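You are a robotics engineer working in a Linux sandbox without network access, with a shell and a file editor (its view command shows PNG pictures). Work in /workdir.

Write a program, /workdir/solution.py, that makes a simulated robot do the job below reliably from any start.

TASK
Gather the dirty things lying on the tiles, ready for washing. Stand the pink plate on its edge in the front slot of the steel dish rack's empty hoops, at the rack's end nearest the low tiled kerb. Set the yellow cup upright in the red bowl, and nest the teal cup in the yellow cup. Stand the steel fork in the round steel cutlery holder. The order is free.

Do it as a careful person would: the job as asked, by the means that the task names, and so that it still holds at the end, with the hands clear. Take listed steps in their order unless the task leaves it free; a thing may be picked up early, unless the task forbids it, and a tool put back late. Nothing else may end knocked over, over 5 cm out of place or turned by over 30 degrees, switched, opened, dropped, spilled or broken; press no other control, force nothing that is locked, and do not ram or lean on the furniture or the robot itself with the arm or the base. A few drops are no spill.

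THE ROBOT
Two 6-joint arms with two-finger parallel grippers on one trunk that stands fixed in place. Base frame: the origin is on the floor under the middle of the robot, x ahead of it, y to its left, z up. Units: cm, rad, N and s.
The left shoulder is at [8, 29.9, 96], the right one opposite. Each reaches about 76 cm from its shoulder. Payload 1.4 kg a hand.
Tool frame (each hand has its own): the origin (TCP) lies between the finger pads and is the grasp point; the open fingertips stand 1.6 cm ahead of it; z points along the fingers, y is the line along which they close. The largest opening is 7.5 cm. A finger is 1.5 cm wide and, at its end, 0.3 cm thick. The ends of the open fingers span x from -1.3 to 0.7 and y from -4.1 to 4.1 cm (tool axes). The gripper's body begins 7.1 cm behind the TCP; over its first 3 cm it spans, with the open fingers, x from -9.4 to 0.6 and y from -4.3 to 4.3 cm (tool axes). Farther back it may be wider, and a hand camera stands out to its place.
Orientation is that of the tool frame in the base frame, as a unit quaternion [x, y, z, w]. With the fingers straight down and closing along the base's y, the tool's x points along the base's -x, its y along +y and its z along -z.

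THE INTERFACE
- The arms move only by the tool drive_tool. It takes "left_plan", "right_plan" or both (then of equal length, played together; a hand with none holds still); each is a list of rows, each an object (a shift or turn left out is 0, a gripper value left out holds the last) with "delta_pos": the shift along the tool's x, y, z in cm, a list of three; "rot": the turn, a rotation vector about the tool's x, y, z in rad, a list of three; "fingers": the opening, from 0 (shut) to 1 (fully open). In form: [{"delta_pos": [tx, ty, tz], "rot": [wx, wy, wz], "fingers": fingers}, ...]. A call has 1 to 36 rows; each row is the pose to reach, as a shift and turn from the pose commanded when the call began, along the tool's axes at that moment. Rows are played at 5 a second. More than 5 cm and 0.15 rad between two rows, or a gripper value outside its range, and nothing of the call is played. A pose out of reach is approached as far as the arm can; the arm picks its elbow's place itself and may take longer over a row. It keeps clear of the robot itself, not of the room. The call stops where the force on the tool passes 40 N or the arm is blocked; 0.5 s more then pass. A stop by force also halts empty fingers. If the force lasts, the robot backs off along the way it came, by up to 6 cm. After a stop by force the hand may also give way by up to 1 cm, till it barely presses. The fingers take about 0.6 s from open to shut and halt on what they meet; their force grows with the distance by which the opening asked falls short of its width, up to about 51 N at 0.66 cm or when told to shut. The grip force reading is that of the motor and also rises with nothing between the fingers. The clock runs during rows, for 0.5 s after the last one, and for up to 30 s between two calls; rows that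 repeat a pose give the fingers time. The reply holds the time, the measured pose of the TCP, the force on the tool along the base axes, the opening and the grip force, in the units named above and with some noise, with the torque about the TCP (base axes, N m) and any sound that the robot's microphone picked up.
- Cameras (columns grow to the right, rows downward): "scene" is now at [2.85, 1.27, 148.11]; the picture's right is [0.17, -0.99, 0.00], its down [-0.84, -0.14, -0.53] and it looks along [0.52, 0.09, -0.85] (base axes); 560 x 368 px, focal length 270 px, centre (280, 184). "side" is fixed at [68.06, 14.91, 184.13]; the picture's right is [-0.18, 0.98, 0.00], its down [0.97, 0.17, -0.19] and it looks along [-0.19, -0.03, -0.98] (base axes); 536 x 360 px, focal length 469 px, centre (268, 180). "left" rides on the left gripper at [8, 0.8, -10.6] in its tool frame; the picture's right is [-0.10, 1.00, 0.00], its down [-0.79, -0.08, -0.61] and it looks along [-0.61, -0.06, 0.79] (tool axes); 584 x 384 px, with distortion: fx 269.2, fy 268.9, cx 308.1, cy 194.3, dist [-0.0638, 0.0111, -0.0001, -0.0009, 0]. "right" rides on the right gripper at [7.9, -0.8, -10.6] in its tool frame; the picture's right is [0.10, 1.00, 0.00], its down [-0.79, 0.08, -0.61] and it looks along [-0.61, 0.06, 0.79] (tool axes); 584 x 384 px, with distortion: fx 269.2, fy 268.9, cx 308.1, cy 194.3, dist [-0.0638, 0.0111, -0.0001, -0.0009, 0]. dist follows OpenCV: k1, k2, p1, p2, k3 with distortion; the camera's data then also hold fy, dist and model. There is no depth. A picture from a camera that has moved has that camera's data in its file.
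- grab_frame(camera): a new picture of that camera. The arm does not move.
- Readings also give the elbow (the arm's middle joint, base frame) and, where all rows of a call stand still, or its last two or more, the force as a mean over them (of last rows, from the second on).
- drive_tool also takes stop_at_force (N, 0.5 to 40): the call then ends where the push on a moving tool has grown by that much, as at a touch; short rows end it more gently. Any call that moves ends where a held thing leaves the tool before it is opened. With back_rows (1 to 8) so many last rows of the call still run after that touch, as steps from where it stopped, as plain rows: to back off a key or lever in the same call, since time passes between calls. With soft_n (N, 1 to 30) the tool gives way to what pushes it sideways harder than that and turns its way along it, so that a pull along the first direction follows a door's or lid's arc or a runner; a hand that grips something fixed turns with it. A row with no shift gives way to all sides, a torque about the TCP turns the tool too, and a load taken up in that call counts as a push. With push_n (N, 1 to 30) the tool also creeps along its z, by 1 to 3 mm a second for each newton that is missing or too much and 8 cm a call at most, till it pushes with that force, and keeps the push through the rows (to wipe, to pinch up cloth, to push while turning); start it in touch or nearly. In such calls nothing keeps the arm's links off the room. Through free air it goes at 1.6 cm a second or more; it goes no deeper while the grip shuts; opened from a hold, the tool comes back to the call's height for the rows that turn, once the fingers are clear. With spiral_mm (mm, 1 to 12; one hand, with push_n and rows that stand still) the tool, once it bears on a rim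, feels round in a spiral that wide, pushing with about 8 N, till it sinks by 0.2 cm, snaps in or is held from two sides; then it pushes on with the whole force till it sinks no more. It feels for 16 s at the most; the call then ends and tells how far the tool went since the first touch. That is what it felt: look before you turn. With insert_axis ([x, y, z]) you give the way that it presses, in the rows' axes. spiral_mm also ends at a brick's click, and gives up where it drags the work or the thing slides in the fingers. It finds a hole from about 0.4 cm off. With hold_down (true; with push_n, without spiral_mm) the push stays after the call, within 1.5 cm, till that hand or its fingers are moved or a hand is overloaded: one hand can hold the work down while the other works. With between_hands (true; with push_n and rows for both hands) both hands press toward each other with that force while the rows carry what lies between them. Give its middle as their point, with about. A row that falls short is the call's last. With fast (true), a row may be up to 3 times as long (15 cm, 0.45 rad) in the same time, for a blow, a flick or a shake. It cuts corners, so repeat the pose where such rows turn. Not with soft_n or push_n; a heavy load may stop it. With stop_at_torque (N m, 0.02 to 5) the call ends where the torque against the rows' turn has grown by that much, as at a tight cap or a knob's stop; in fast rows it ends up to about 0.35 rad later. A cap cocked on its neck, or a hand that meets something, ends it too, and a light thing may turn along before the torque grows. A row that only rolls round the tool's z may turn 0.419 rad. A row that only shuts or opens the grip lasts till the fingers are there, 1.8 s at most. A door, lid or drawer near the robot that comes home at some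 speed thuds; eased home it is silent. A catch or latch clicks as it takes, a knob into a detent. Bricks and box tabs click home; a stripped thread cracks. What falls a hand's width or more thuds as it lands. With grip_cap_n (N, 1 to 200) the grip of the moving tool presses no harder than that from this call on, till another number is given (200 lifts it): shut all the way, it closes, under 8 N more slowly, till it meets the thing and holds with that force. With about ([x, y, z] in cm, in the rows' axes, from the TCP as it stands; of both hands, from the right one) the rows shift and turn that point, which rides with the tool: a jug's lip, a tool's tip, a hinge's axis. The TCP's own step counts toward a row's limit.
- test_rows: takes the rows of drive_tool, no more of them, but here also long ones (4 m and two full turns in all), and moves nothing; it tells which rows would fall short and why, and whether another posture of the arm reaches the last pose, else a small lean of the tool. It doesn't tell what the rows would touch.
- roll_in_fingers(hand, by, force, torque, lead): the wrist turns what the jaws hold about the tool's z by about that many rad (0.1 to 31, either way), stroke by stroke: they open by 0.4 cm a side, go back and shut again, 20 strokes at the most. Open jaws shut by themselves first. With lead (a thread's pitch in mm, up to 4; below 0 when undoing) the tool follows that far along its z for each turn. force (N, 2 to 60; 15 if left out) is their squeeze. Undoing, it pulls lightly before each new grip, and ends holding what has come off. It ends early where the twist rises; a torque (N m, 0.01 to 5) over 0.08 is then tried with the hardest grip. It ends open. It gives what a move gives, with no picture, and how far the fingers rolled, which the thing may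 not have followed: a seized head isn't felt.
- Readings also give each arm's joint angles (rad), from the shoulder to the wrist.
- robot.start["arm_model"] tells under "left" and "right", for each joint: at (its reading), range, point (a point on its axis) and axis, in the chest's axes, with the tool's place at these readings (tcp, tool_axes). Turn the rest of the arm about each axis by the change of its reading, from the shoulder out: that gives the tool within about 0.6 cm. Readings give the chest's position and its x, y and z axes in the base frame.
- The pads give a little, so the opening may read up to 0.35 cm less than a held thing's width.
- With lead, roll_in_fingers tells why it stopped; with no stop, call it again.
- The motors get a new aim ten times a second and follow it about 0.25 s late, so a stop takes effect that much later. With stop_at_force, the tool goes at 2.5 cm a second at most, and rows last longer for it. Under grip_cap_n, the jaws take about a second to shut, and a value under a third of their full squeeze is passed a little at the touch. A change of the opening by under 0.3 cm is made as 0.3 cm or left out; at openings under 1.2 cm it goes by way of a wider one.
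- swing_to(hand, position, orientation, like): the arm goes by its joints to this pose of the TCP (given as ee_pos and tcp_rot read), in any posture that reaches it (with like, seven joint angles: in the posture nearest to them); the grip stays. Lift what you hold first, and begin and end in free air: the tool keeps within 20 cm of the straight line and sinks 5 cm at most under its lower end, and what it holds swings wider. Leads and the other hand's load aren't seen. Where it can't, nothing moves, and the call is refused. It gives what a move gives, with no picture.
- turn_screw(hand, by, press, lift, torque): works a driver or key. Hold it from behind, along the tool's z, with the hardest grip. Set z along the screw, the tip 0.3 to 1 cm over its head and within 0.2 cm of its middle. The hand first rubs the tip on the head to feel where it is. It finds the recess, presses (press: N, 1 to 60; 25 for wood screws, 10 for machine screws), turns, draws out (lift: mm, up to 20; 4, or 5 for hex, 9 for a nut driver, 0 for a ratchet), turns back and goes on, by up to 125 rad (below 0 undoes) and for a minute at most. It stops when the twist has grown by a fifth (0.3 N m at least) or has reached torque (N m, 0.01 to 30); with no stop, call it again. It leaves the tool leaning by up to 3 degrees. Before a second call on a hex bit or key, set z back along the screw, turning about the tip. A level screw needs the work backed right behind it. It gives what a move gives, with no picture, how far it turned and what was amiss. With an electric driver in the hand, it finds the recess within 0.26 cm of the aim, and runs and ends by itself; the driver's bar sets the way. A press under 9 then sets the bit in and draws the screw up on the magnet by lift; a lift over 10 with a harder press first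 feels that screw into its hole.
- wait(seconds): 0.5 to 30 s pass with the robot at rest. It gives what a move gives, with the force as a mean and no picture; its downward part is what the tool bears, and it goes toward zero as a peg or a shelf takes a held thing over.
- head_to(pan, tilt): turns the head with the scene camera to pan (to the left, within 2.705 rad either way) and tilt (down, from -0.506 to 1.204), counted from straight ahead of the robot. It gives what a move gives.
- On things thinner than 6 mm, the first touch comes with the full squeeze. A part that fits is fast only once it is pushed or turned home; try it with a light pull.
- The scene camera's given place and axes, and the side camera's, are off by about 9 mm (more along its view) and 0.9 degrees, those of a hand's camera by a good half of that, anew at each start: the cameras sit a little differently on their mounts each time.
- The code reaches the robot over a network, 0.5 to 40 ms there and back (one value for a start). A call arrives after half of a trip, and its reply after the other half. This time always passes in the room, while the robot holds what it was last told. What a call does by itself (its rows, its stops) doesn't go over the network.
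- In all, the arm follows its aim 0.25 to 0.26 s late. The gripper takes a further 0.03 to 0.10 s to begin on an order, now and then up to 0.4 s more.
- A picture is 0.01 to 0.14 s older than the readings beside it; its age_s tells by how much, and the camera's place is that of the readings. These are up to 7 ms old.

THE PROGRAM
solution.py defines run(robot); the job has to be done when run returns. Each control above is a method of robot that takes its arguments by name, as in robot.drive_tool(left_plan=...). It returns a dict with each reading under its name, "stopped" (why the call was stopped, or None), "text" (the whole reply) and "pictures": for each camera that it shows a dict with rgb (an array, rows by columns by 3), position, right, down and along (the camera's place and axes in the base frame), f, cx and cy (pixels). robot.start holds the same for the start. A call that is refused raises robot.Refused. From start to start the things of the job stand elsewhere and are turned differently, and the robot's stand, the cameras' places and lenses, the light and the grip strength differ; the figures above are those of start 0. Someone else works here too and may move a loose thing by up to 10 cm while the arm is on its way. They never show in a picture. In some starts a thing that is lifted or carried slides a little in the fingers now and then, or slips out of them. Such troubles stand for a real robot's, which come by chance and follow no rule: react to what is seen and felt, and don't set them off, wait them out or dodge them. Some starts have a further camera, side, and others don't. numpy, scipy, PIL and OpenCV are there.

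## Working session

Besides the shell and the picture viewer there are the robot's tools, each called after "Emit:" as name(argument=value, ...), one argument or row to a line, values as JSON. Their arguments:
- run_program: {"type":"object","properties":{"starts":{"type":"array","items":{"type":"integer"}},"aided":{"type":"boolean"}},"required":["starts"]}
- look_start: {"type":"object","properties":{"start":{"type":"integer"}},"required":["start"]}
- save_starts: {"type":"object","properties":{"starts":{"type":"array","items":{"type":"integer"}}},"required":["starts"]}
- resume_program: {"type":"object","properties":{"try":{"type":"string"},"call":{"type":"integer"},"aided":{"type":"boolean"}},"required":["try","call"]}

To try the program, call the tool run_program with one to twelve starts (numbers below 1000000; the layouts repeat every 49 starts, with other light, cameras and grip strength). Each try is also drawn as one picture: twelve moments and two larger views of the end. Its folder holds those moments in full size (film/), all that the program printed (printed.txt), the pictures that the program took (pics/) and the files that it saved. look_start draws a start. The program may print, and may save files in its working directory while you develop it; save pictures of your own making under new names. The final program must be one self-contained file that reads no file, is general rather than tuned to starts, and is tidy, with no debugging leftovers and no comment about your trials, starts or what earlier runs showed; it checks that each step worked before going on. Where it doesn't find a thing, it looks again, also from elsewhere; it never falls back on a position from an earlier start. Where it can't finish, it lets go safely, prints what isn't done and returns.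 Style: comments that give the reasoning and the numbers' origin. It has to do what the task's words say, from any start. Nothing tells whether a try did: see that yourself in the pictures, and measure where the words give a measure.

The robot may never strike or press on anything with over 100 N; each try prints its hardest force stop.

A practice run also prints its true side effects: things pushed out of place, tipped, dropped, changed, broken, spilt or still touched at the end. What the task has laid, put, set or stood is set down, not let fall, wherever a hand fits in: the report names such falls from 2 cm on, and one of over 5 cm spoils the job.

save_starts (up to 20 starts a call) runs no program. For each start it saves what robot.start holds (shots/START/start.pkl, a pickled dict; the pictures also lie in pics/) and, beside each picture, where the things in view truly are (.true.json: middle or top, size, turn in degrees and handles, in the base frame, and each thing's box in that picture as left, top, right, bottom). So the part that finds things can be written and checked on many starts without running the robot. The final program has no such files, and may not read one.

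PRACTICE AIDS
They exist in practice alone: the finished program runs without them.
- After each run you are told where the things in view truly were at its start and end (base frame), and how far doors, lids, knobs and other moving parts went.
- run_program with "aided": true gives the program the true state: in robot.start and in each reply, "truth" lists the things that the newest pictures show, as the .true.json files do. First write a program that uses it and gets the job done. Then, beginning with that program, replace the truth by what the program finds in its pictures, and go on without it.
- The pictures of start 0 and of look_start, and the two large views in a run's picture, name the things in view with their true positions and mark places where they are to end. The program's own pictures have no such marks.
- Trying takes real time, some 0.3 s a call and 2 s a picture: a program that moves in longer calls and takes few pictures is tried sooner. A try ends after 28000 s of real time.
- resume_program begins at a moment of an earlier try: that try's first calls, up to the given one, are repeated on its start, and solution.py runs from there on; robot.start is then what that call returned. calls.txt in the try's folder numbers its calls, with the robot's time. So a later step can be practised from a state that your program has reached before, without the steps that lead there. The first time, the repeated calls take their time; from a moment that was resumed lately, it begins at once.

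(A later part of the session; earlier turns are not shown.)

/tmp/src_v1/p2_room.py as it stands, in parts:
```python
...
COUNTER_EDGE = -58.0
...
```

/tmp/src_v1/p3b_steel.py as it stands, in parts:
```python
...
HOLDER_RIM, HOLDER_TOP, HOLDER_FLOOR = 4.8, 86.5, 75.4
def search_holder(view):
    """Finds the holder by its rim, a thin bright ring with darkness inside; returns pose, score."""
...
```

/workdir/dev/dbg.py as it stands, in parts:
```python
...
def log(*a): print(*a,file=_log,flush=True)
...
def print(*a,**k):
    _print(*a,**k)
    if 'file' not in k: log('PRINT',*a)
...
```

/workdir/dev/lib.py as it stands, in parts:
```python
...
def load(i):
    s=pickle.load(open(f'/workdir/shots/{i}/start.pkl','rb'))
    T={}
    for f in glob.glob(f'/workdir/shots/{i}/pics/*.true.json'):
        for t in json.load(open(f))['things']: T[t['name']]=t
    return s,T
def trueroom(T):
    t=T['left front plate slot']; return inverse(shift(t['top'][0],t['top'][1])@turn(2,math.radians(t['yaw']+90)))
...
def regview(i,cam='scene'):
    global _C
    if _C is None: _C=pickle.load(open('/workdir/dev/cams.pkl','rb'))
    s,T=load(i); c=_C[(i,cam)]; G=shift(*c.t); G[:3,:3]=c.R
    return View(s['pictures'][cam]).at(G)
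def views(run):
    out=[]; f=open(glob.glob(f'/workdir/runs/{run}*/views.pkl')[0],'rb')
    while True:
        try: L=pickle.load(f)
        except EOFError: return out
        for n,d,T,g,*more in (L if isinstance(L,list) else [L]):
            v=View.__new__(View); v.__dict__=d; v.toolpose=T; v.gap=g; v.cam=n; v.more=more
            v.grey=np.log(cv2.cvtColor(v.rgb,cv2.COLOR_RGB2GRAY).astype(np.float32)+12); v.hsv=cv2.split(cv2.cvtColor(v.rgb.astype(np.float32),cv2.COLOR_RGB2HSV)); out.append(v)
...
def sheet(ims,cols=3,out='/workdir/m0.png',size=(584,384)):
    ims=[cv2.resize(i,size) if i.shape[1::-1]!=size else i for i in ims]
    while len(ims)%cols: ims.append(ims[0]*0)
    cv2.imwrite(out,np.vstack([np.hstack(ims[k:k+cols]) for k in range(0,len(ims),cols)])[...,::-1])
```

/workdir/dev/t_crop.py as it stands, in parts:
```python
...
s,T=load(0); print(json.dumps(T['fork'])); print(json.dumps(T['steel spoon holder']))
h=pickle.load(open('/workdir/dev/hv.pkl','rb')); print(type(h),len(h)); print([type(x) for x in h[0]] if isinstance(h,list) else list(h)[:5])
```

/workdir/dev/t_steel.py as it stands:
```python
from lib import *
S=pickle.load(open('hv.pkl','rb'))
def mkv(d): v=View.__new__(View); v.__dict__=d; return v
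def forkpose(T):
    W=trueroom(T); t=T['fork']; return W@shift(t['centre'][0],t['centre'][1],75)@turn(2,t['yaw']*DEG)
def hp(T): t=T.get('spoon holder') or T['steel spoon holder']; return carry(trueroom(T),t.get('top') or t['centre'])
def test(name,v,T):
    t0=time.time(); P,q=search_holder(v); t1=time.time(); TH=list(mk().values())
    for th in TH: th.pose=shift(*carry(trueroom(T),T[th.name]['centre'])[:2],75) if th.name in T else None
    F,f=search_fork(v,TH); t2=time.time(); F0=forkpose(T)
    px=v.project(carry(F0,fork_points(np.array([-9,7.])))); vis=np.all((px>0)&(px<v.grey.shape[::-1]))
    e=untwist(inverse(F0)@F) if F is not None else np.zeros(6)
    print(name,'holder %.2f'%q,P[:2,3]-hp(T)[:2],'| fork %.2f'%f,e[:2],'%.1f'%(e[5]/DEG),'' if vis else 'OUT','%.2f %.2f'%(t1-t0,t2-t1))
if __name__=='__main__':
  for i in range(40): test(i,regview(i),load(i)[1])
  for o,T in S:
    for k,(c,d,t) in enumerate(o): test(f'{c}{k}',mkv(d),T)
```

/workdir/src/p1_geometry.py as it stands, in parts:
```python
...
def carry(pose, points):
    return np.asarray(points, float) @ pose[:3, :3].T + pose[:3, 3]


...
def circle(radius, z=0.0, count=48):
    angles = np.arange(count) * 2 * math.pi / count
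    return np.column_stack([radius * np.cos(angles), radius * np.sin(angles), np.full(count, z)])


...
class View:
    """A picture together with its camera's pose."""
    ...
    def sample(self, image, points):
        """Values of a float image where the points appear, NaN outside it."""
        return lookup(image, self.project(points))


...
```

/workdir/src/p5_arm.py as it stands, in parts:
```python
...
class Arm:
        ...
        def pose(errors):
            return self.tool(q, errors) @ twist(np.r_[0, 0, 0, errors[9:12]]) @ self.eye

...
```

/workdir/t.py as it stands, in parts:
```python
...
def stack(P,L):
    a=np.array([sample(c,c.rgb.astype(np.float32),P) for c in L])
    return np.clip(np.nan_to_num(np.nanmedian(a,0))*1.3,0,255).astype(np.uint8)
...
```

```bash
cd /workdir && ls runs && cat dev/t_hold.py dev/t_steel2.py dev/fake.py dev/t_plan.py; cat shots/0/pics/000_scene.true.json | python3 -c "
import json,sys
for t in json.load(sys.stdin)['things']: print(t)"
```

```text
003_start1
004_start1
005_start27
005_start36
005_start39
005_start7
006_start25
007_start1
008_start1
009_start25
010_start1
011_start2
011_start3
011_start8
from lib import *
S=pickle.load(open('hv.pkl','rb'))
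def mkv(d): v=View.__new__(View); v.__dict__=d; return v
s,T=load(0); print(T['spoon holder']); s,T=load(1); print(T['spoon holder'],T['steel spoon holder'])
def hp(T): t=T['spoon holder']; return carry(trueroom(T),t.get('top') or t['centre'])
# radial profile at several heights
L=[(mkv(d),hp(T)) for o,T in S for c,d,t in o]
ims=[]
for v,p in L:
    xs,ys=np.meshgrid(np.arange(-7,7,.06),np.arange(7,-7,-.06)); im=v.sample(v.rgb.astype(np.float32),np.stack([xs+p[0],ys+p[1],xs*0+86.5],-1))
    if np.isnan(im).mean()<.2:
        im=np.nan_to_num(im).astype(np.uint8).copy()
        for a in circle(4.9,0,16): cv2.circle(im,(int(round((a[0]+7)/.06)),int(round((7-a[1])/.06))),1,(0,255,0),-1)
        cv2.putText(im,str((v.pose[:3,3]-[*p[:2],86.5]).round()),(3,14),0,.5,(255,255,0),1); ims.append(im)
print(len(ims)); sheet(ims[:28],7,'/workdir/m0.png',(234,234))
from t_steel import *
def things(T):
    TH=list(mk().values())+[Round('h',HOLDER_RINGS)]
    for th in TH[:4]:
        n=th.name if th.name in T else 'dirty bowl'; th.pose=shift(*carry(trueroom(T),T[n].get('centre') or T[n]['top'])[:2],75)
    TH[4].pose=shift(*hp(T)[:2],75); return TH
L=[(str(i),regview(i),load(i)[1]) for i in range(40)]+[(f'{n}{c}{k}',mkv(d),T) for n,(o,T) in enumerate(S) for k,(c,d,t) in enumerate(o)]
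def crop(v,P,pts,txt):
    im=v.rgb.copy(); px=v.project(carry(P,pts)); 
    for p in px: cv2.circle(im,tuple(np.round(p).astype(int).tolist()),0,(0,255,0),-1)
    r=int(min(200,max(40,np.ptp(px,axis=0).max()*.8))); c=cv2.resize(cv2.getRectSubPix(im,(2*r,2*r),tuple(map(float,px.mean(0)))),(220,220)); cv2.putText(c,txt,(3,14),0,.5,(255,255,0),1); return c
FP=fork_points(np.linspace(-9.7,9.7,20)[:,None],(-1,1),(-.3,.3)).reshape(-1,3)
if __name__=='__main__':
    bad=[];good=[];hb=[];hg=[]
    for n,v,T in L:
        F,f=search_fork(v,things(T)); F0=forkpose(T)
        if F is not None:
            d,a=apart(F,F0); (good if d<2.5 and a<.15 else bad).append((f,crop(v,F,FP,f'{n} {f:.2f}'),untwist(inverse(F0)@F)))
        P,q=search_holder(v); (hg if np.linalg.norm(P[:2,3]-hp(T)[:2])<1.2 else hb).append((q,crop(v,P,circle(5.3,11.4),f'{n} {q:.2f}')))
    k=lambda x:x[0]
    for l in (good,bad,hg,hb): l.sort(key=k); print(len(l),np.array([x[0] for x in l]))
    print(np.percentile(np.abs([x[2][[0,1,5]]*[1,1,57] for x in good]),[50,90,100],axis=0))
    sheet([x[1] for x in bad[::-1][:16]+good[:8]+hb[::-1][:8]+hg[:8]],8,'/workdir/m0.png',(220,220))
from lib import *
import lib
class FakeRobot:
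    """ideal kinematic robot"""
    class Refused(Exception): pass
    def __init__(s,st): s.start=st; s.r=dict(st); s.rows=0; s.calls=0
    def drive_tool(s,left_plan=None,right_plan=None,**k):
        h,sd,rows=('left',1,left_plan) if left_plan else ('right',-1,right_plan)
        T=forward(sd,np.delete(s.r[h+'_joint angles'],2)); prev=T; s.r=dict(s.r); s.calls+=1
        for r in rows:
            P=T@twist(np.r_[r.get('delta_pos',[0]*3),r.get('rot',[0]*3)]); d=apart(P,prev); assert d[0]<5 and d[1]<.15,d; prev=P; s.rows+=1
            if 'fingers' in r: s.r[h+'_finger_gap']=max(.7,7.5*r['fingers'])
        s.r[h+'_joint angles']=np.insert(backward(sd,P),2,0); s.r['stopped']=None
        return s.r
    def head_to(s,**k): return s.r
def fakejob(i,cls=None):
    s,T=load(i); lib.fit_hand_camera=lambda v,g:(v.pose,1)
    j=(cls or Job)(FakeRobot(s)); j.base=trueroom(T); j.T=T
    for th,ns in ((j.plate,['pink plate']),(j.bowl,['red bowl','dirty bowl']),(j.yellow,['yellow cup']),(j.teal,['teal cup']),(j.holder,['steel spoon holder','spoon holder'])):
        t=T[[n for n in ns if n in T][0]]; c=carry(j.base,t.get('centre') or t['top']); th.pose=shift(c[0],c[1],75)
    t=T['fork']; j.fork.pose=j.base@shift(t['centre'][0],t['centre'][1],75)@turn(2,t['yaw']*DEG)
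    return j
from fake import *
import lib
def look(self):
    _,slope,prior=self.camera(self.q); self.doubt=self.doubt-self.doubt@slope.T@np.linalg.solve(prior+PICTURE_NOISE,slope@self.doubt); self.place.looks+=1
Arm.look=look; Job.refit=lambda s,v,t:None; Job.look_in_hand=lambda s,a:None; Job.overview=lambda s:None; Job.see=lambda s,v,t:None
_e=easiest; OUT=[]
def e(o,t):
    o=list(o); r=_e(o,t); fn=sys._getframe(1).f_code.co_name
    if isinstance(r[0],Arm): OUT.append(f'{t.name[:4] if fn=="set_cup" else fn} {r[0].name[0]} {min(x[0] for x in o):.1f}'+(f' l{r[2]/DEG:.0f} s{r[3]/DEG:.0f}' if fn=='rack_plate' else '')+(f' x{carry(r[1].hold,(0,0,1.5))[0]:.0f} f{np.sign(r[1].hold[0,0]):+.0f} t{math.asin(r[1].hold[0,2])/DEG:.0f} s{math.asin(r[1].hold[1,2])/DEG:.0f}' if t.name=='fork' else ''))
    return r
lib.easiest=e
def go(i,seed=0):
    j=fakejob(i); OUT.clear(); j.looks=0; t0=time.time()
    if seed:
        rng=np.random.default_rng(seed*100+i); th=j.things[rng.integers(6)]
        for _ in range(200):
            a=rng.uniform(0,6.3); P=shift(*rng.uniform(5,10)*np.array([math.cos(a),math.sin(a)]))@th.pose; pts=carry(P,th.points)
            if -56<P[0,3] and pts[:,0].max()<-13 and pts[:,1].max()<23 and np.linalg.norm(pts[:,:2]-(-36,-63),axis=1).min()>16 and all(np.linalg.norm(pts[:,:2]-o.pose[:2,3],axis=1).min()>getattr(o,'radius',1)+1 and np.linalg.norm(P[:2,3]-o.pose[:2,3])>6 for o in j.things if o is not th): OUT.append(f'[{th.name} {P[:2,3].round()}]'); th.pose=P; break
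    for st,th in ((j.set_yellow,j.yellow),(j.nest_teal,j.teal),(j.rack_plate,j.plate),(j.stand_fork,j.fork)):
      for rep in range(3):
        try:
            j.searching=True
            for a in j.arms: j.park(a)
            j.searching=False
            st()
            if th in j.placed or th is not j.fork and j.in_place(th): j.placed.add(th); break
        except Trouble as t:
            import traceback
            OUT.append(f'!!{th.name}: {str(t)[:40]} @'+'/'.join(f'{f.name}:{f.lineno}' for f in traceback.extract_tb(t.__traceback__)[1:-1]))
            try: j.recover()
            except Trouble as t: OUT.append(f'!!!{t}')
            break
    try:
        j.searching=True
        for a in j.arms: j.park(a)
    except Trouble as t: OUT.append(f'!!!{t}')
    return f'{i} '+' | '.join(OUT)+f' rows {j.robot.rows} looks {j.looks} {time.time()-t0:.0f}s'
if __name__=='__main__':
    from multiprocessing import Pool
    seed=int(sys.argv[1]); L=[int(a) for a in sys.argv[2:]] or range(40)
    with Pool(2) as p:
        for r in p.starmap(go,[(i,seed) for i in L]): print(r)
{'name': 'pink plate', 'centre': [45.9, 31.4, 76.7], 'size': [21.4, 20.9, 3.5], 'yaw': -47.0, 'tilt': 0, 'foot_top_z': [75.0, 78.5], 'box': [171, 142, 241, 200]}
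{'name': 'left front plate slot', 'top': [72.2, 46.6, 84.5], 'size': [21.6, 4.8], 'yaw': -47.0}
{'name': 'yellow cup', 'centre': [63.2, 20.2, 79.0], 'size': [7.4, 7.2, 8.0], 'yaw': -47.0, 'tilt': 0, 'foot_top_z': [75.0, 83.0], 'box': [242, 114, 265, 145]}
{'name': 'dirty bowl', 'top': [27.0, 19.3, 76.0], 'size': [7.8, 7.8], 'yaw': -37.0}
{'name': 'teal cup', 'centre': [53.2, 13.5, 79.0], 'size': [7.4, 7.2, 8.0], 'yaw': -90.0, 'tilt': 0, 'foot_top_z': [75.0, 83.0], 'box': [255, 140, 280, 172]}
{'name': 'dirty cup', 'top': [63.2, 20.2, 75.6], 'size': [4.0, 4.0], 'yaw': -47.0}
{'name': 'fork', 'centre': [55.3, -11.5, 76.1], 'size': [19.5, 2.5, 2.2], 'yaw': 115.0, 'tilt': 0, 'foot_top_z': [75.0, 77.2], 'handles': [[56.4, -14.0, 75.7]], 'box': [317, 165, 374, 179]}
{'name': 'spoon holder', 'top': [69.0, 5.0, 75.4], 'size': [6.6, 6.6], 'yaw': -97.0}
{'name': 'red bowl', 'centre': [27.0, 19.3, 78.2], 'size': [15.8, 15.4, 6.5], 'yaw': -37.0, 'tilt': 0, 'foot_top_z': [75.0, 81.5], 'box': [194, 201, 256, 259]}
```

```bash
cd /workdir/dev && cat > hset.py <<'E'
from lib import *
import re
def hp(T): t=T['spoon holder']; return carry(trueroom(T),t.get('top') or t['centre'])
def fixv(v):
    v.grey=np.log(cv2.cvtColor(v.rgb,cv2.COLOR_RGB2GRAY).astype(np.float32)+12); v.hsv=cv2.split(cv2.cvtColor(v.rgb.astype(np.float32),cv2.COLOR_RGB2HSV)); return v
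def mkv(d): v=View.__new__(View); v.__dict__=d; return fixv(v)
def hset():
    L=[(f's{i}',regview(i),hp(load(i)[1])) for i in range(40)]
    S=pickle.load(open('/workdir/dev/hv.pkl','rb'))
    L+=[(f'h{n}{c[0]}{k}',mkv(d),hp(T)) for n,(o,T) in enumerate(S) for k,(c,d,t) in enumerate(o)]
    for r in sorted(glob.glob('/workdir/runs/01*')):
        if not os.path.exists(r+'/views.pkl'): continue
        i=int(r.split('start')[1])%49
        if i>=40: continue
        p=hp(load(i)[1])
        L+=[(f'{r.split("/")[-1][1:3]}_{i}_{k}',v,p) for k,v in enumerate(views(r.split('/')[-1]))]
    return L
def rect(v,p,text=''):
    xs,ys=np.meshgrid(np.arange(-8,8,.1),np.arange(8,-8,-.1)); im=v.sample(v.rgb.astype(np.float32),np.stack([xs+p[0],ys+p[1],xs*0+86.5],-1))
    if np.isnan(im).mean()>.3: return None
    im=np.nan_to_num(im).astype(np.uint8).copy(); cv2.putText(im,text,(2,12),0,.4,(255,255,0),1); return im
if __name__=='__main__':
    L=hset(); out=[]
    for n,v,p in L:
        P,q=search_holder(v); ok=np.linalg.norm(P[:2,3]-p[:2])<1.5
        im=rect(v,p,f'{n} {q:.2f}{"" if ok else " X"}')
        if im is not None: out.append((q if ok else q-1,im))
    out.sort(key=lambda o:o[0]); print(len(L),len(out),np.array([o[0] for o in out]))
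    sheet([o[1] for o in out[:70]],10,size=(160,160))
E
python3 hset.py
```

```text
Traceback (most recent call last):
  File "/workdir/dev/hset.py", line 23, in <module>
    L=hset(); out=[]
  File "/workdir/dev/hset.py", line 8, in hset
    L=[(f's{i}',regview(i),hp(load(i)[1])) for i in range(40)]
                           ~~^^^^^^^^^^^^
  File "/workdir/dev/hset.py", line 3, in hp
    def hp(T): t=T['spoon holder']; return carry(trueroom(T),t.get('top') or t['centre'])
                 ~^^^^^^^^^^^^^^^^
KeyError: 'spoon holder'
```

View /workdir/m0.png

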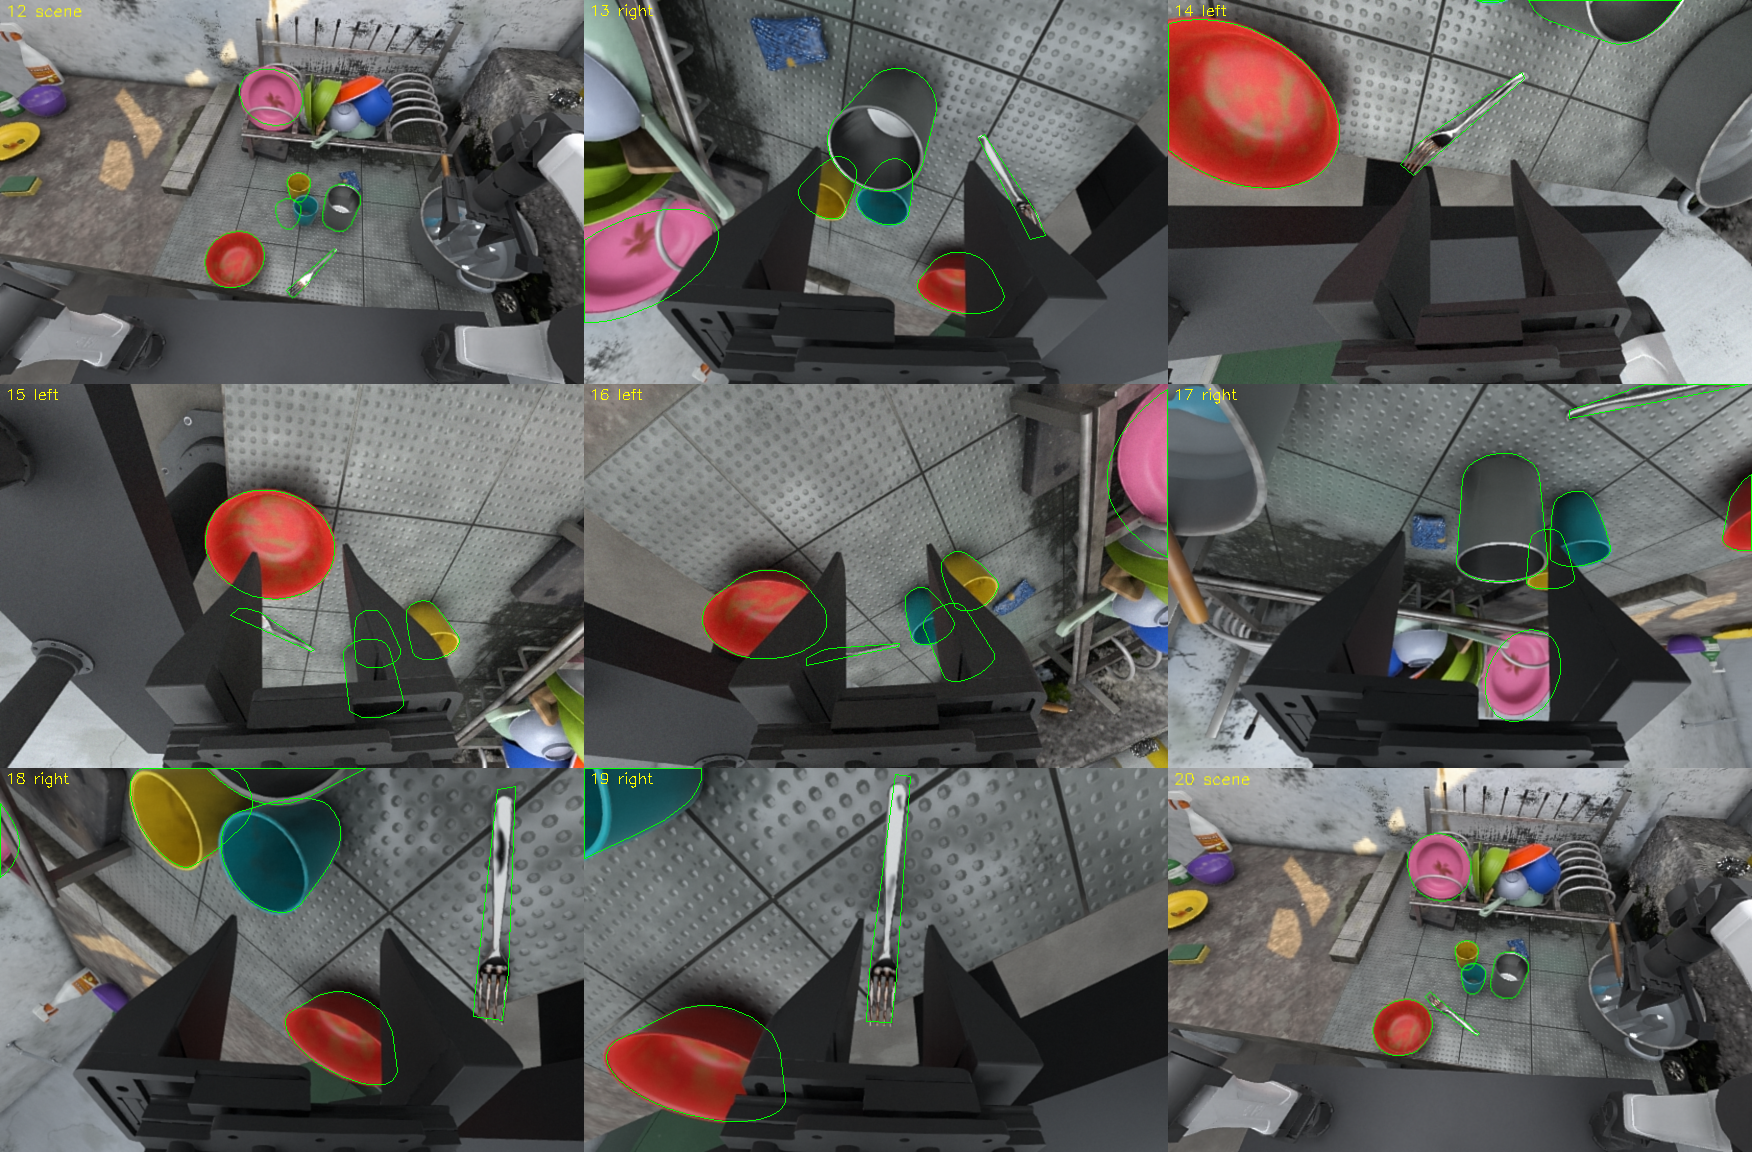

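```bash
cd /workdir/dev && sed -i "s/def hp(T): t=T\['spoon holder'\];/def hp(T): t=T.get('spoon holder') or T['steel spoon holder'];/" hset.py && python3 hset.py
```

```text
257 176 [-0.83 -0.82 -0.82 -0.8  -0.79 -0.79 -0.79 -0.79 -0.78 -0.77 -0.77 -0.76 -0.76 -0.76 -0.76 -0.76 -0.75 -0.75 -0.75 -0.74 -0.74 -0.73 -0.72 -0.71 -0.71 -0.71 -0.7  -0.7
 -0.7  -0.69 -0.69 -0.69 -0.67 -0.67 -0.67 -0.66 -0.66 -0.66 -0.66 -0.65 -0.65 -0.64 -0.63 -0.61 -0.59 -0.59 -0.58  0.22  0.22  0.26  0.26  0.29  0.29  0.32  0.33  0.33
  0.34  0.34  0.34  0.35  0.36  0.39  0.39  0.4   0.41  0.41  0.41  0.41  0.42  0.42  0.43  0.43  0.44  0.46  0.46  0.46  0.46  0.47  0.47  0.47  0.48  0.48  0.49  0.49
  0.5   0.51  0.52  0.52  0.52  0.52  0.54  0.54  0.55  0.55  0.55  0.56  0.56  0.57  0.57  0.57  0.57  0.57  0.58  0.59  0.6   0.6   0.61  0.61  0.61  0.61  0.62  0.62
  0.62  0.62  0.62  0.62  0.62  0.63  0.63  0.63  0.63  0.63  0.63  0.64  0.64  0.64  0.64  0.65  0.65  0.66  0.66  0.67  0.67  0.67  0.67  0.68  0.68  0.68  0.69  0.69
  0.7   0.71  0.71  0.72  0.72  0.73  0.73  0.73  0.73  0.73  0.74  0.74  0.74  0.76  0.76  0.77  0.79  0.79  0.79  0.8   0.81  0.81  0.83  0.83  0.83  0.83  0.84  0.84
  0.85  0.85  0.87  0.87  0.9   0.91  0.93  0.96]
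```

View /workdir/m0.png

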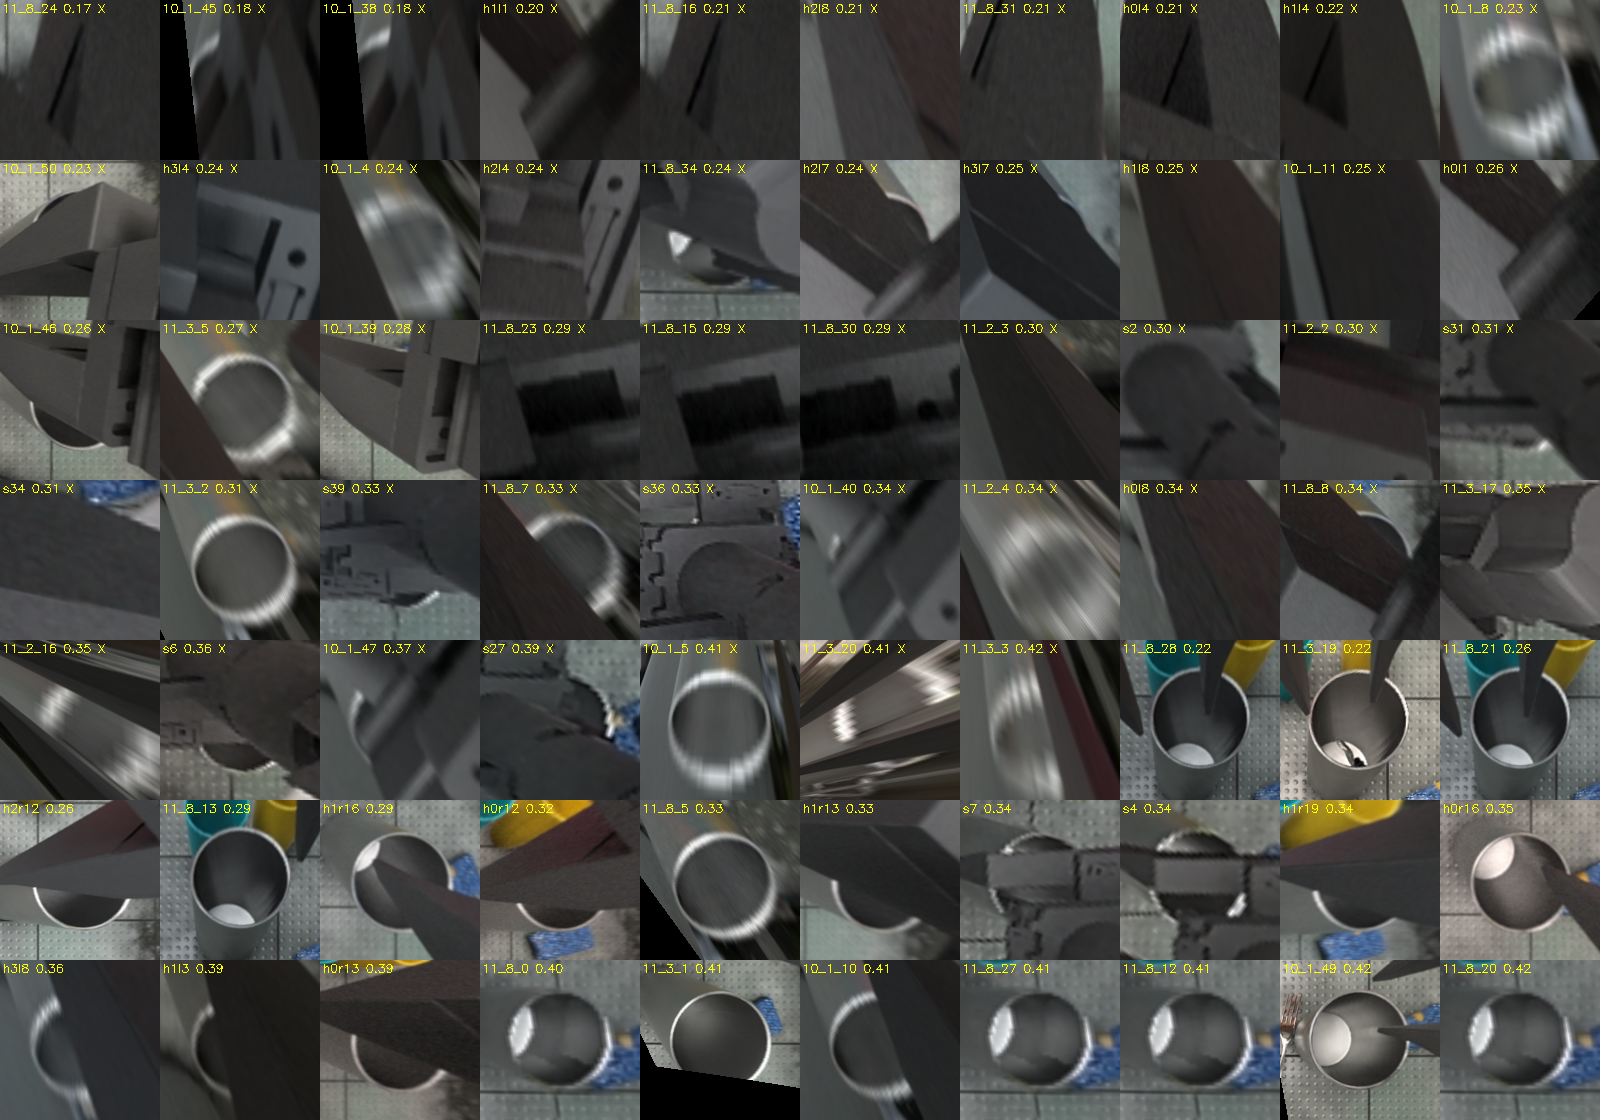

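```bash
cd /workdir/dev && cat > t_h2.py <<'E'
from hset import *
L=hset()
cell=0.2
xs, ys = np.arange(COUNTER_EDGE - 3, -11, cell), np.arange(-57, 30, cell)
grid = np.stack([*np.meshgrid(xs, ys, indexing="ij"), np.full((len(xs), len(ys)), HOLDER_TOP)], -1)
def score(view,var):
    plan = view.sample(view.grey, grid)
    sight=view.pose[:3,3]-grid
    plan[sight[...,2]<0.5*np.linalg.norm(sight,axis=-1)]=np.nan
    if np.isnan(plan).all(): return np.zeros_like(plan)
    tiles = np.nanpercentile(plan,var.get('p',50))
    def moved(im,offset):
        return cv2.warpAffine(im, np.array([[1, 0, -offset[1] / cell], [0, 1, -offset[0] / cell]]), plan.shape[::-1], borderValue=np.nan)
    s = np.zeros_like(plan)
    for way in circle(1, count=24):
        rim=np.max([moved(plan,way*(HOLDER_RIM+d)) for d in var['r']],0)
        inside, outside = (moved(plan,way * (HOLDER_RIM + d)) for d in (-var['d'], var['d']))
        ring = np.min([rim - inside - var['a'], rim - outside + var['b'], 2 * (tiles - inside)+var['c']], 0) / var['k']
        s += np.nan_to_num(np.clip(ring, 0, 1) + 0.1 * np.tanh(ring / 3)) / 24
    return s
B=dict(r=(0,),d=.8,a=.1,b=.15,c=0,k=.3)
VS=[B,dict(B,r=(-.15,.05,.25)),dict(B,r=(-.15,.05,.25),p=75),dict(B,r=(-.15,.05,.25),p=75,k=.2),dict(B,r=(-.15,.05,.25),p=75,k=.15,a=.15),dict(B,r=(-.1,.1),p=75,k=.15,a=.12,b=.1),dict(B,r=(-.1,.1),p=75,k=.2,a=.12,b=.2),dict(B,r=(-.1,.1),p=90,k=.15,a=.15,b=.15,c=-.3)]
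def one(k):
    n,v,p=L[k]; out=[]
    d=np.hypot(grid[...,0]-p[0],grid[...,1]-p[1])
    for var in VS:
        s=score(v,var); out.append((s[d<1.2].max(),s[d>3].max()))
    return out
from multiprocessing import Pool
with Pool(2) as P: R=np.array(P.map(one,range(len(L))))
names=[l[0] for l in L]
hard=[names.index(n) for n in '11_8_28 11_3_19 11_8_21 11_8_13 h1r16 h0r16 11_8_0 11_3_1 11_8_27 11_8_12 10_1_49 11_8_20'.split()]
for j,var in enumerate(VS):
    f=np.sort(R[:,j,1])[::-1]; print(var,'\n  hard',R[hard,j,0],'false',f[:6],[names[k] for k in np.argsort(-R[:,j,1])[:3]],'n>',(R[:,j,0]>f[0]).sum())
E
OMP_NUM_THREADS=1 python3 t_h2.py
```

```text
{'r': (0,), 'd': 0.8, 'a': 0.1, 'b': 0.15, 'c': 0, 'k': 0.3} 
  hard [0.54 0.57 0.53 0.62 0.38 0.35 0.4  0.44 0.41 0.41 0.42 0.42] false [0.46 0.45 0.4  0.4  0.39 0.39] ['10_1_47', '10_1_40', '10_1_25'] n> 89
{'r': (-0.15, 0.05, 0.25), 'd': 0.8, 'a': 0.1, 'b': 0.15, 'c': 0, 'k': 0.3} 
  hard [0.65 0.76 0.67 0.74 0.54 0.5  0.5  0.54 0.51 0.52 0.58 0.51] false [0.61 0.58 0.57 0.57 0.56 0.55] ['10_1_40', '10_1_47', '10_1_52'] n> 82
{'r': (-0.15, 0.05, 0.25), 'd': 0.8, 'a': 0.1, 'b': 0.15, 'c': 0, 'k': 0.3, 'p': 75} 
  hard [0.72 0.76 0.73 0.8  0.55 0.52 0.51 0.66 0.53 0.54 0.6  0.52] false [0.61 0.58 0.57 0.57 0.56 0.55] ['10_1_40', '10_1_47', '10_1_52'] n> 85
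{'r': (-0.15, 0.05, 0.25), 'd': 0.8, 'a': 0.1, 'b': 0.15, 'c': 0, 'k': 0.2, 'p': 75} 
  hard [0.8  0.82 0.79 0.86 0.66 0.62 0.58 0.71 0.62 0.62 0.72 0.61] false [0.71 0.7  0.7  0.69 0.68 0.68] ['10_1_12', '10_1_52', '10_1_40'] n> 79
{'r': (-0.15, 0.05, 0.25), 'd': 0.8, 'a': 0.15, 'b': 0.15, 'c': 0, 'k': 0.15, 'p': 75} 
  hard [0.83 0.83 0.8  0.88 0.71 0.66 0.64 0.74 0.67 0.67 0.74 0.67] false [0.71 0.7  0.7  0.7  0.69 0.69] ['10_1_40', '10_1_12', '10_1_52'] n> 89
{'r': (-0.1, 0.1), 'd': 0.8, 'a': 0.12, 'b': 0.1, 'c': 0, 'k': 0.15, 'p': 75} 
  hard [0.69 0.73 0.75 0.73 0.52 0.49 0.48 0.65 0.49 0.5  0.51 0.5 ] false [0.59 0.57 0.56 0.55 0.54 0.54] ['s27', 's3', '10_1_47'] n> 88
{'r': (-0.1, 0.1), 'd': 0.8, 'a': 0.12, 'b': 0.2, 'c': 0, 'k': 0.2, 'p': 75} 
  hard [0.75 0.77 0.76 0.78 0.65 0.62 0.58 0.68 0.6  0.61 0.62 0.6 ] false [0.65 0.62 0.62 0.6  0.59 0.57] ['s16', '10_1_47', 's27'] n> 90
{'r': (-0.1, 0.1), 'd': 0.8, 'a': 0.15, 'b': 0.15, 'c': -0.3, 'k': 0.15, 'p': 90} 
  hard [0.74 0.76 0.74 0.76 0.62 0.6  0.57 0.68 0.56 0.57 0.58 0.56] false [0.63 0.61 0.61 0.59 0.57 0.55] ['s16', 's27', '10_1_47'] n> 88
```

```bash
cd /workdir/dev && cat > t_h3.py <<'E'
from hset import *
L=hset()
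cell=0.2
xs, ys = np.arange(COUNTER_EDGE - 3, -11, cell), np.arange(-57, 30, cell)
grid = np.stack([*np.meshgrid(xs, ys, indexing="ij"), np.full((len(xs), len(ys)), HOLDER_TOP)], -1)
def score(view,var):
    plan = view.sample(view.grey, grid)
    sight=view.pose[:3,3]-grid
    plan[sight[...,2]<0.5*np.linalg.norm(sight,axis=-1)]=np.nan
    if np.isnan(plan).all(): return np.zeros_like(plan)
    g=np.nan_to_num(np.stack(np.gradient(cv2.GaussianBlur(plan,(5,5),var['s']),cell),-1))
    m=np.linalg.norm(g,axis=-1,keepdims=True); u=g/(m+1e-6); w=(m/(m+var['e']))[...,0]
    def moved(im,offset):
        return cv2.warpAffine(im, np.array([[1, 0, -offset[1] / cell], [0, 1, -offset[0] / cell]]), plan.shape[::-1])
    s = np.zeros_like(plan)
    for way in circle(1, count=32):
        c=(u@way[:2].astype(np.float32)); c=c**var['n']*w
        s += (moved(c,way*var['ri'])-var['o']*np.minimum(moved(c,way*var['ro']),0))/32
    return s/(1+var['o'])
B=dict(s=.8,e=.1,n=1,ri=4.5,ro=5.1,o=0)
VS=[B,dict(B,n=5),dict(B,n=9),dict(B,n=9,ri=4.4),dict(B,n=9,ri=4.6),dict(B,n=9,o=.5),dict(B,n=9,o=1,ro=5.2),dict(B,n=15,o=.5,e=.2),dict(B,n=15,o=.5,e=.05)]
def one(k):
    n,v,p=L[k]; out=[]
    d=np.hypot(grid[...,0]-p[0],grid[...,1]-p[1])
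    for var in VS:
        s=score(v,var); out.append((s[d<1.2].max(),s[d>3].max()))
    return out
from multiprocessing import Pool
with Pool(2) as P: R=np.array(P.map(one,range(len(L))))
names=[l[0] for l in L]
hard=[names.index(n) for n in '11_8_28 11_3_19 11_8_21 11_8_13 h1r16 h0r16 11_8_0 11_3_1 11_8_27 11_8_12 10_1_49 11_8_20'.split()]
for j,var in enumerate(VS):
    f=np.sort(R[:,j,1])[::-1]; print(var,'\n  hard',R[hard,j,0],'false',f[:6],[names[k] for k in np.argsort(-R[:,j,1])[:3]],'n>',(R[:,j,0]>f[0]).sum())
E
OMP_NUM_THREADS=1 python3 t_h3.py
```

```text
{'s': 0.8, 'e': 0.1, 'n': 1, 'ri': 4.5, 'ro': 5.1, 'o': 0} 
  hard [0.54 0.61 0.56 0.6  0.57 0.51 0.61 0.64 0.62 0.62 0.56 0.62] false [0.57 0.55 0.55 0.55 0.54 0.54] ['s16', 'h1r19', 's5'] n> 95
{'s': 0.8, 'e': 0.1, 'n': 5, 'ri': 4.5, 'ro': 5.1, 'o': 0} 
  hard [0.53 0.59 0.52 0.6  0.52 0.47 0.58 0.61 0.59 0.59 0.5  0.58] false [0.52 0.48 0.48 0.47 0.46 0.45] ['s31', '10_1_16', 's2'] n> 99
{'s': 0.8, 'e': 0.1, 'n': 9, 'ri': 4.5, 'ro': 5.1, 'o': 0} 
  hard [0.52 0.57 0.52 0.6  0.51 0.46 0.56 0.58 0.57 0.56 0.49 0.56] false [0.5  0.47 0.47 0.45 0.44 0.42] ['s31', 's2', '10_1_16'] n> 98
{'s': 0.8, 'e': 0.1, 'n': 9, 'ri': 4.4, 'ro': 5.1, 'o': 0} 
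  hard [0.49 0.43 0.49 0.56 0.42 0.39 0.51 0.53 0.52 0.52 0.34 0.51] false [0.48 0.47 0.46 0.45 0.44 0.43] ['10_1_16', 'h1r19', 's2'] n> 67
{'s': 0.8, 'e': 0.1, 'n': 9, 'ri': 4.6, 'ro': 5.1, 'o': 0} 
  hard [0.53 0.6  0.53 0.61 0.55 0.5  0.54 0.6  0.55 0.55 0.61 0.54] false [0.52 0.48 0.44 0.43 0.42 0.42] ['s31', 's2', 's5'] n> 100
{'s': 0.8, 'e': 0.1, 'n': 9, 'ri': 4.5, 'ro': 5.1, 'o': 0.5} 
  hard [0.52 0.53 0.53 0.59 0.42 0.41 0.51 0.46 0.52 0.52 0.4  0.51] false [0.36 0.35 0.34 0.33 0.33 0.32] ['10_1_40', '10_1_47', 's31'] n> 106
{'s': 0.8, 'e': 0.1, 'n': 9, 'ri': 4.5, 'ro': 5.2, 'o': 1} 
  hard [0.51 0.5  0.52 0.58 0.39 0.39 0.5  0.43 0.5  0.5  0.35 0.5 ] false [0.36 0.35 0.34 0.32 0.32 0.31] ['11_8_5', '10_1_40', '10_1_47'] n> 100
{'s': 0.8, 'e': 0.2, 'n': 15, 'ri': 4.5, 'ro': 5.1, 'o': 0.5} 
  hard [0.48 0.47 0.48 0.54 0.37 0.37 0.44 0.4  0.45 0.45 0.35 0.44] false [0.31 0.3  0.27 0.27 0.26 0.25] ['10_1_40', '10_1_47', 's31'] n> 106
{'s': 0.8, 'e': 0.05, 'n': 15, 'ri': 4.5, 'ro': 5.1, 'o': 0.5} 
  hard [0.53 0.53 0.53 0.59 0.42 0.42 0.5  0.46 0.51 0.51 0.4  0.5 ] false [0.36 0.36 0.36 0.36 0.36 0.35] ['10_1_40', '11_8_5', '10_1_47'] n> 106
```

```bash
cd /workdir/dev && sed -i 's/^VS=.*/B=dict(B,n=15,o=.5,e=.2); VS=[B,dict(B,ri=4.6),dict(B,ri=4.6,n=25),dict(B,ri=4.6,n=25,o=.7),dict(B,ri=4.6,n=25,o=.7,ro=5.2),dict(B,ri=4.6,n=25,s=1.1,ro=5.2),dict(B,ri=4.55,n=41,s=1.1,ro=5.15)]/' t_h3.py && OMP_NUM_THREADS=1 python3 t_h3.py
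```

```text
{'s': 0.8, 'e': 0.2, 'n': 15, 'ri': 4.5, 'ro': 5.1, 'o': 0.5} 
  hard [0.48 0.47 0.48 0.54 0.37 0.37 0.44 0.4  0.45 0.45 0.35 0.44] false [0.31 0.3  0.27 0.27 0.26 0.25] ['10_1_40', '10_1_47', 's31'] n> 106
{'s': 0.8, 'e': 0.2, 'n': 15, 'ri': 4.6, 'ro': 5.1, 'o': 0.5} 
  hard [0.48 0.49 0.49 0.56 0.4  0.4  0.44 0.44 0.44 0.44 0.41 0.43] false [0.28 0.28 0.28 0.27 0.25 0.25] ['s31', '10_1_40', '10_1_47'] n> 106
{'s': 0.8, 'e': 0.2, 'n': 25, 'ri': 4.6, 'ro': 5.1, 'o': 0.5} 
  hard [0.47 0.46 0.48 0.54 0.38 0.38 0.4  0.41 0.4  0.4  0.39 0.4 ] false [0.27 0.27 0.26 0.26 0.23 0.23] ['10_1_40', 's31', 's2'] n> 106
{'s': 0.8, 'e': 0.2, 'n': 25, 'ri': 4.6, 'ro': 5.1, 'o': 0.7} 
  hard [0.46 0.44 0.47 0.54 0.36 0.37 0.39 0.39 0.39 0.39 0.36 0.39] false [0.27 0.26 0.24 0.24 0.23 0.21] ['10_1_40', '10_1_47', 's31'] n> 106
{'s': 0.8, 'e': 0.2, 'n': 25, 'ri': 4.6, 'ro': 5.2, 'o': 0.7} 
  hard [0.45 0.44 0.46 0.52 0.38 0.36 0.4  0.4  0.4  0.4  0.36 0.39] false [0.27 0.25 0.24 0.24 0.23 0.21] ['10_1_40', '10_1_47', 's31'] n> 105
{'s': 1.1, 'e': 0.2, 'n': 25, 'ri': 4.6, 'ro': 5.2, 'o': 0.5} 
  hard [0.43 0.45 0.44 0.49 0.38 0.36 0.39 0.4  0.39 0.39 0.38 0.38] false [0.27 0.26 0.26 0.25 0.24 0.23] ['s31', '10_1_40', 's2'] n> 106
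{'s': 1.1, 'e': 0.2, 'n': 41, 'ri': 4.55, 'ro': 5.15, 'o': 0.5} 
  hard [0.42 0.41 0.42 0.47 0.35 0.34 0.35 0.36 0.35 0.35 0.35 0.35] false [0.25 0.25 0.24 0.24 0.22 0.21] ['10_1_40', 's2', 's31'] n> 106
```

```bash
cd /workdir && grep -n -B2 -A6 "left the\|slipped" runs/011_start3/log.txt | cut -c1-330 | head -50; grep -n "stand_fork" -A40 runs/011_start2/log.txt | cut -c1-220 | tail -42
```

```text
122-   t=121.4 fingers 0 -> 0.93 54.3 [-50.24 -30.82  76.5 ] F [-0.3  0.3  4.1]  
123->lift right fork 
124:   t=123.1 right 5 rows at [-50.45 -30.73  80.01] err [-0.22  0.09 -1.49] 0.2 deg F [-0.4  0.2 -0.7] gap 0.0 37.1 slack 0.63 stopped in row 5 (right hand): the held thing left the tool; the commanded pose is now the measured one ['stopped in row 5 (right hand): the held thing left the tool; the commanded pose is now the meas
125:!lift: the right arm was stopped: stopped in row 5 (right hand): the held thing left the tool; the commanded pose is now the measured one
126:!stand_fork: the right arm was stopped: stopped in row 5 (right hand): the held thing left the tool; the commanded pose is now the measured one
127:PRINT the right arm was stopped: stopped in row 5 (right hand): the held thing left the tool; the commanded pose is now the measured one
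128->recover
129-   t=124.3 fingers 3 -> 2.99 0.0 [-50.45 -30.73  80.01] F [0.5 0.1 0.1]  
130->back_out right
131-   t=125.8 right 5 rows at [-50.47 -33.61  85.06] err [-0.46  0.17 -0.11] 0.9 deg F [-2.7  2.2 -1.6] gap 2.99 0.0 slack 0.73  
132->survey
133-   t=128.9 right 13 rows at [-54.52 -48.06 101.81] err [ 0.31  0.14 -0.19] 0.3 deg F [-0.9  1.2 -3.4] gap 2.99 0.1 slack 0.10  
141-     fork ([-43.9, -12.1, 75.0], 60, 0) 
142:>stand_fork
143->calibrate right 
144->reach_for right fork 
145-   t=116.0 right 12 rows at [-44.97 -14.1   84.04] err [-0.15 -0.44  0.54] 1.8 deg F [ 0.5 -0.1  2.4] gap 3.2 0.0 slack 0.63  
146-  look 12 right sd 0.11
147->refit  fork
148-     -> [-43.81 -12.14  75.  ] 60
149-   t=117.9 right 6 rows at [-46.89 -16.55  78.24] err [-0.21  0.57 -0.26] 1.3 deg F [-1.5  2.5  2.6] gap 3.2 0.2 slack 0.74  
150-   t=118.6 right 1 rows at [-46.62 -17.28  78.38] err [ 0.07 -0.16 -0.11] 0.1 deg F [-3.   3.5  2.4] gap 3.2 0.1 slack 0.76  
151-   t=119.9 right 4 rows at [-46.38 -17.35  76.76] err [ 0.3  -0.23  0.86] 0.7 deg F [-1.3  0.9  5.7] gap 3.2 0.6 slack 0.76  
152-   t=121.0 fingers 0 -> 0.96 54.0 [-46.61 -17.26  76.72] F [-0.8  1.4  4.8]  
153->lift right fork 
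154-   t=122.6 right 5 rows at [-46.88 -16.98  80.43] err [-0.27  0.28 -1.29] 0.5 deg F [-0.6  0.  -2.4] gap 0.96 53.7 slack 0.76  
155-   t=128.7 right 26 rows at [-35.14 -36.75 104.93] err [0.43 0.25 1.11] 0.6 deg F [-1.6  1.5  2.4] gap 0.96 54.4 slack 0.70  
156-      TRUE fork [-31.15 -37.81  99.3 ] tilt 114 yaw 1 [89.9, 108.6]   IN HAND est-true [-1.32  1.06  0.53] est tilt 114
157-  overview 13
158-   t=130.0 right 3 rows at [-35.69 -36.96 102.19] err [-0.12  0.04 -0.13] 0.3 deg F [1.3 1.  3.2] gap 0.96 54.2 slack 0.70  
159-   t=132.3 right 9 rows at [-35.54 -37.26  92.4 ] err [ 0.03 -0.26  0.08] 0.3 deg F [-0.1  0.7  2.1] gap 0.96 54.1 slack 0.70  
160-   t=133.6 right 4 rows at [-35.38 -37.12  90.07] err [ 0.19 -0.12  0.55] 1.7 deg F [-1.8  2.4  2.9] gap 0.96 54.0 slack 0.60  
161->let_go right 
162-   t=134.7 fingers 3.0 -> 2.96 0.1 [-35.46 -37.23  89.73] F [-0.2  1.   2.2]  
163->back_out right
164-   t=136.3 right 5 rows at [-41.32 -37.03  89.34] err [ 0.11  0.19 -0.98] 1.8 deg F [ 1.9 -3.5  0.1] gap 2.96 0.1 slack 0.57  
165-   t=137.0 right 1 rows at [-41.68 -37.19  90.23] err [-0.24  0.03 -0.09] 0.3 deg F [ 1.5 -2.4 -4.1] gap 2.96 0.1 slack 0.56  
166->survey
167-   t=141.7 right 20 rows at [-69.29 -26.41 101.87] err [ 0.23  0.31 -0.22] 0.8 deg F [-1.4  3.9 -4.2] gap 2.96 0.2 slack 0.10  
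168-      TRUE fork [-33.14 -38.16  83.8 ] tilt 127 yaw -3 [75.4, 92.3] 
169-  overview 14
170-     red bowl ([-51.6, 12.7, 75.0], 1, 0) 
171-     teal cup ([-34.4, -16.6, 75.0], -12, 0) 
172-     yellow cup ([-24.3, -13.4, 75.0], 8, 0) 
173-     pink plate ([0.3, 0.5, 95.5], 4, 66) PLACED
174-     cutlery holder ([-30.8, -37.0, 75.0], 0, 0) 
175-     fork ([-31.6, -37.2, 85.5], -2, 114) PLACED
176->look_at  
177->calibrate right 
178-   t=145.0 right 13 rows at [-35.74 -29.69  98.23] err [-0.67 -0.33  0.51] 0.4 deg F [-10.4   6.1  -4.9] gap 2.96 0.1 slack 0.19  
179-  look 15 right sd 0.14
180->look_at  
181->calibrate right 
182-   t=148.0 right 12 rows at [-41.45 -30.51  86.71] err [ 0.22 -0.   -0.52] 0.8 deg F [ 3.5 -2.5 -0.9] gap 2.96 0.1 slack 0.93  
```

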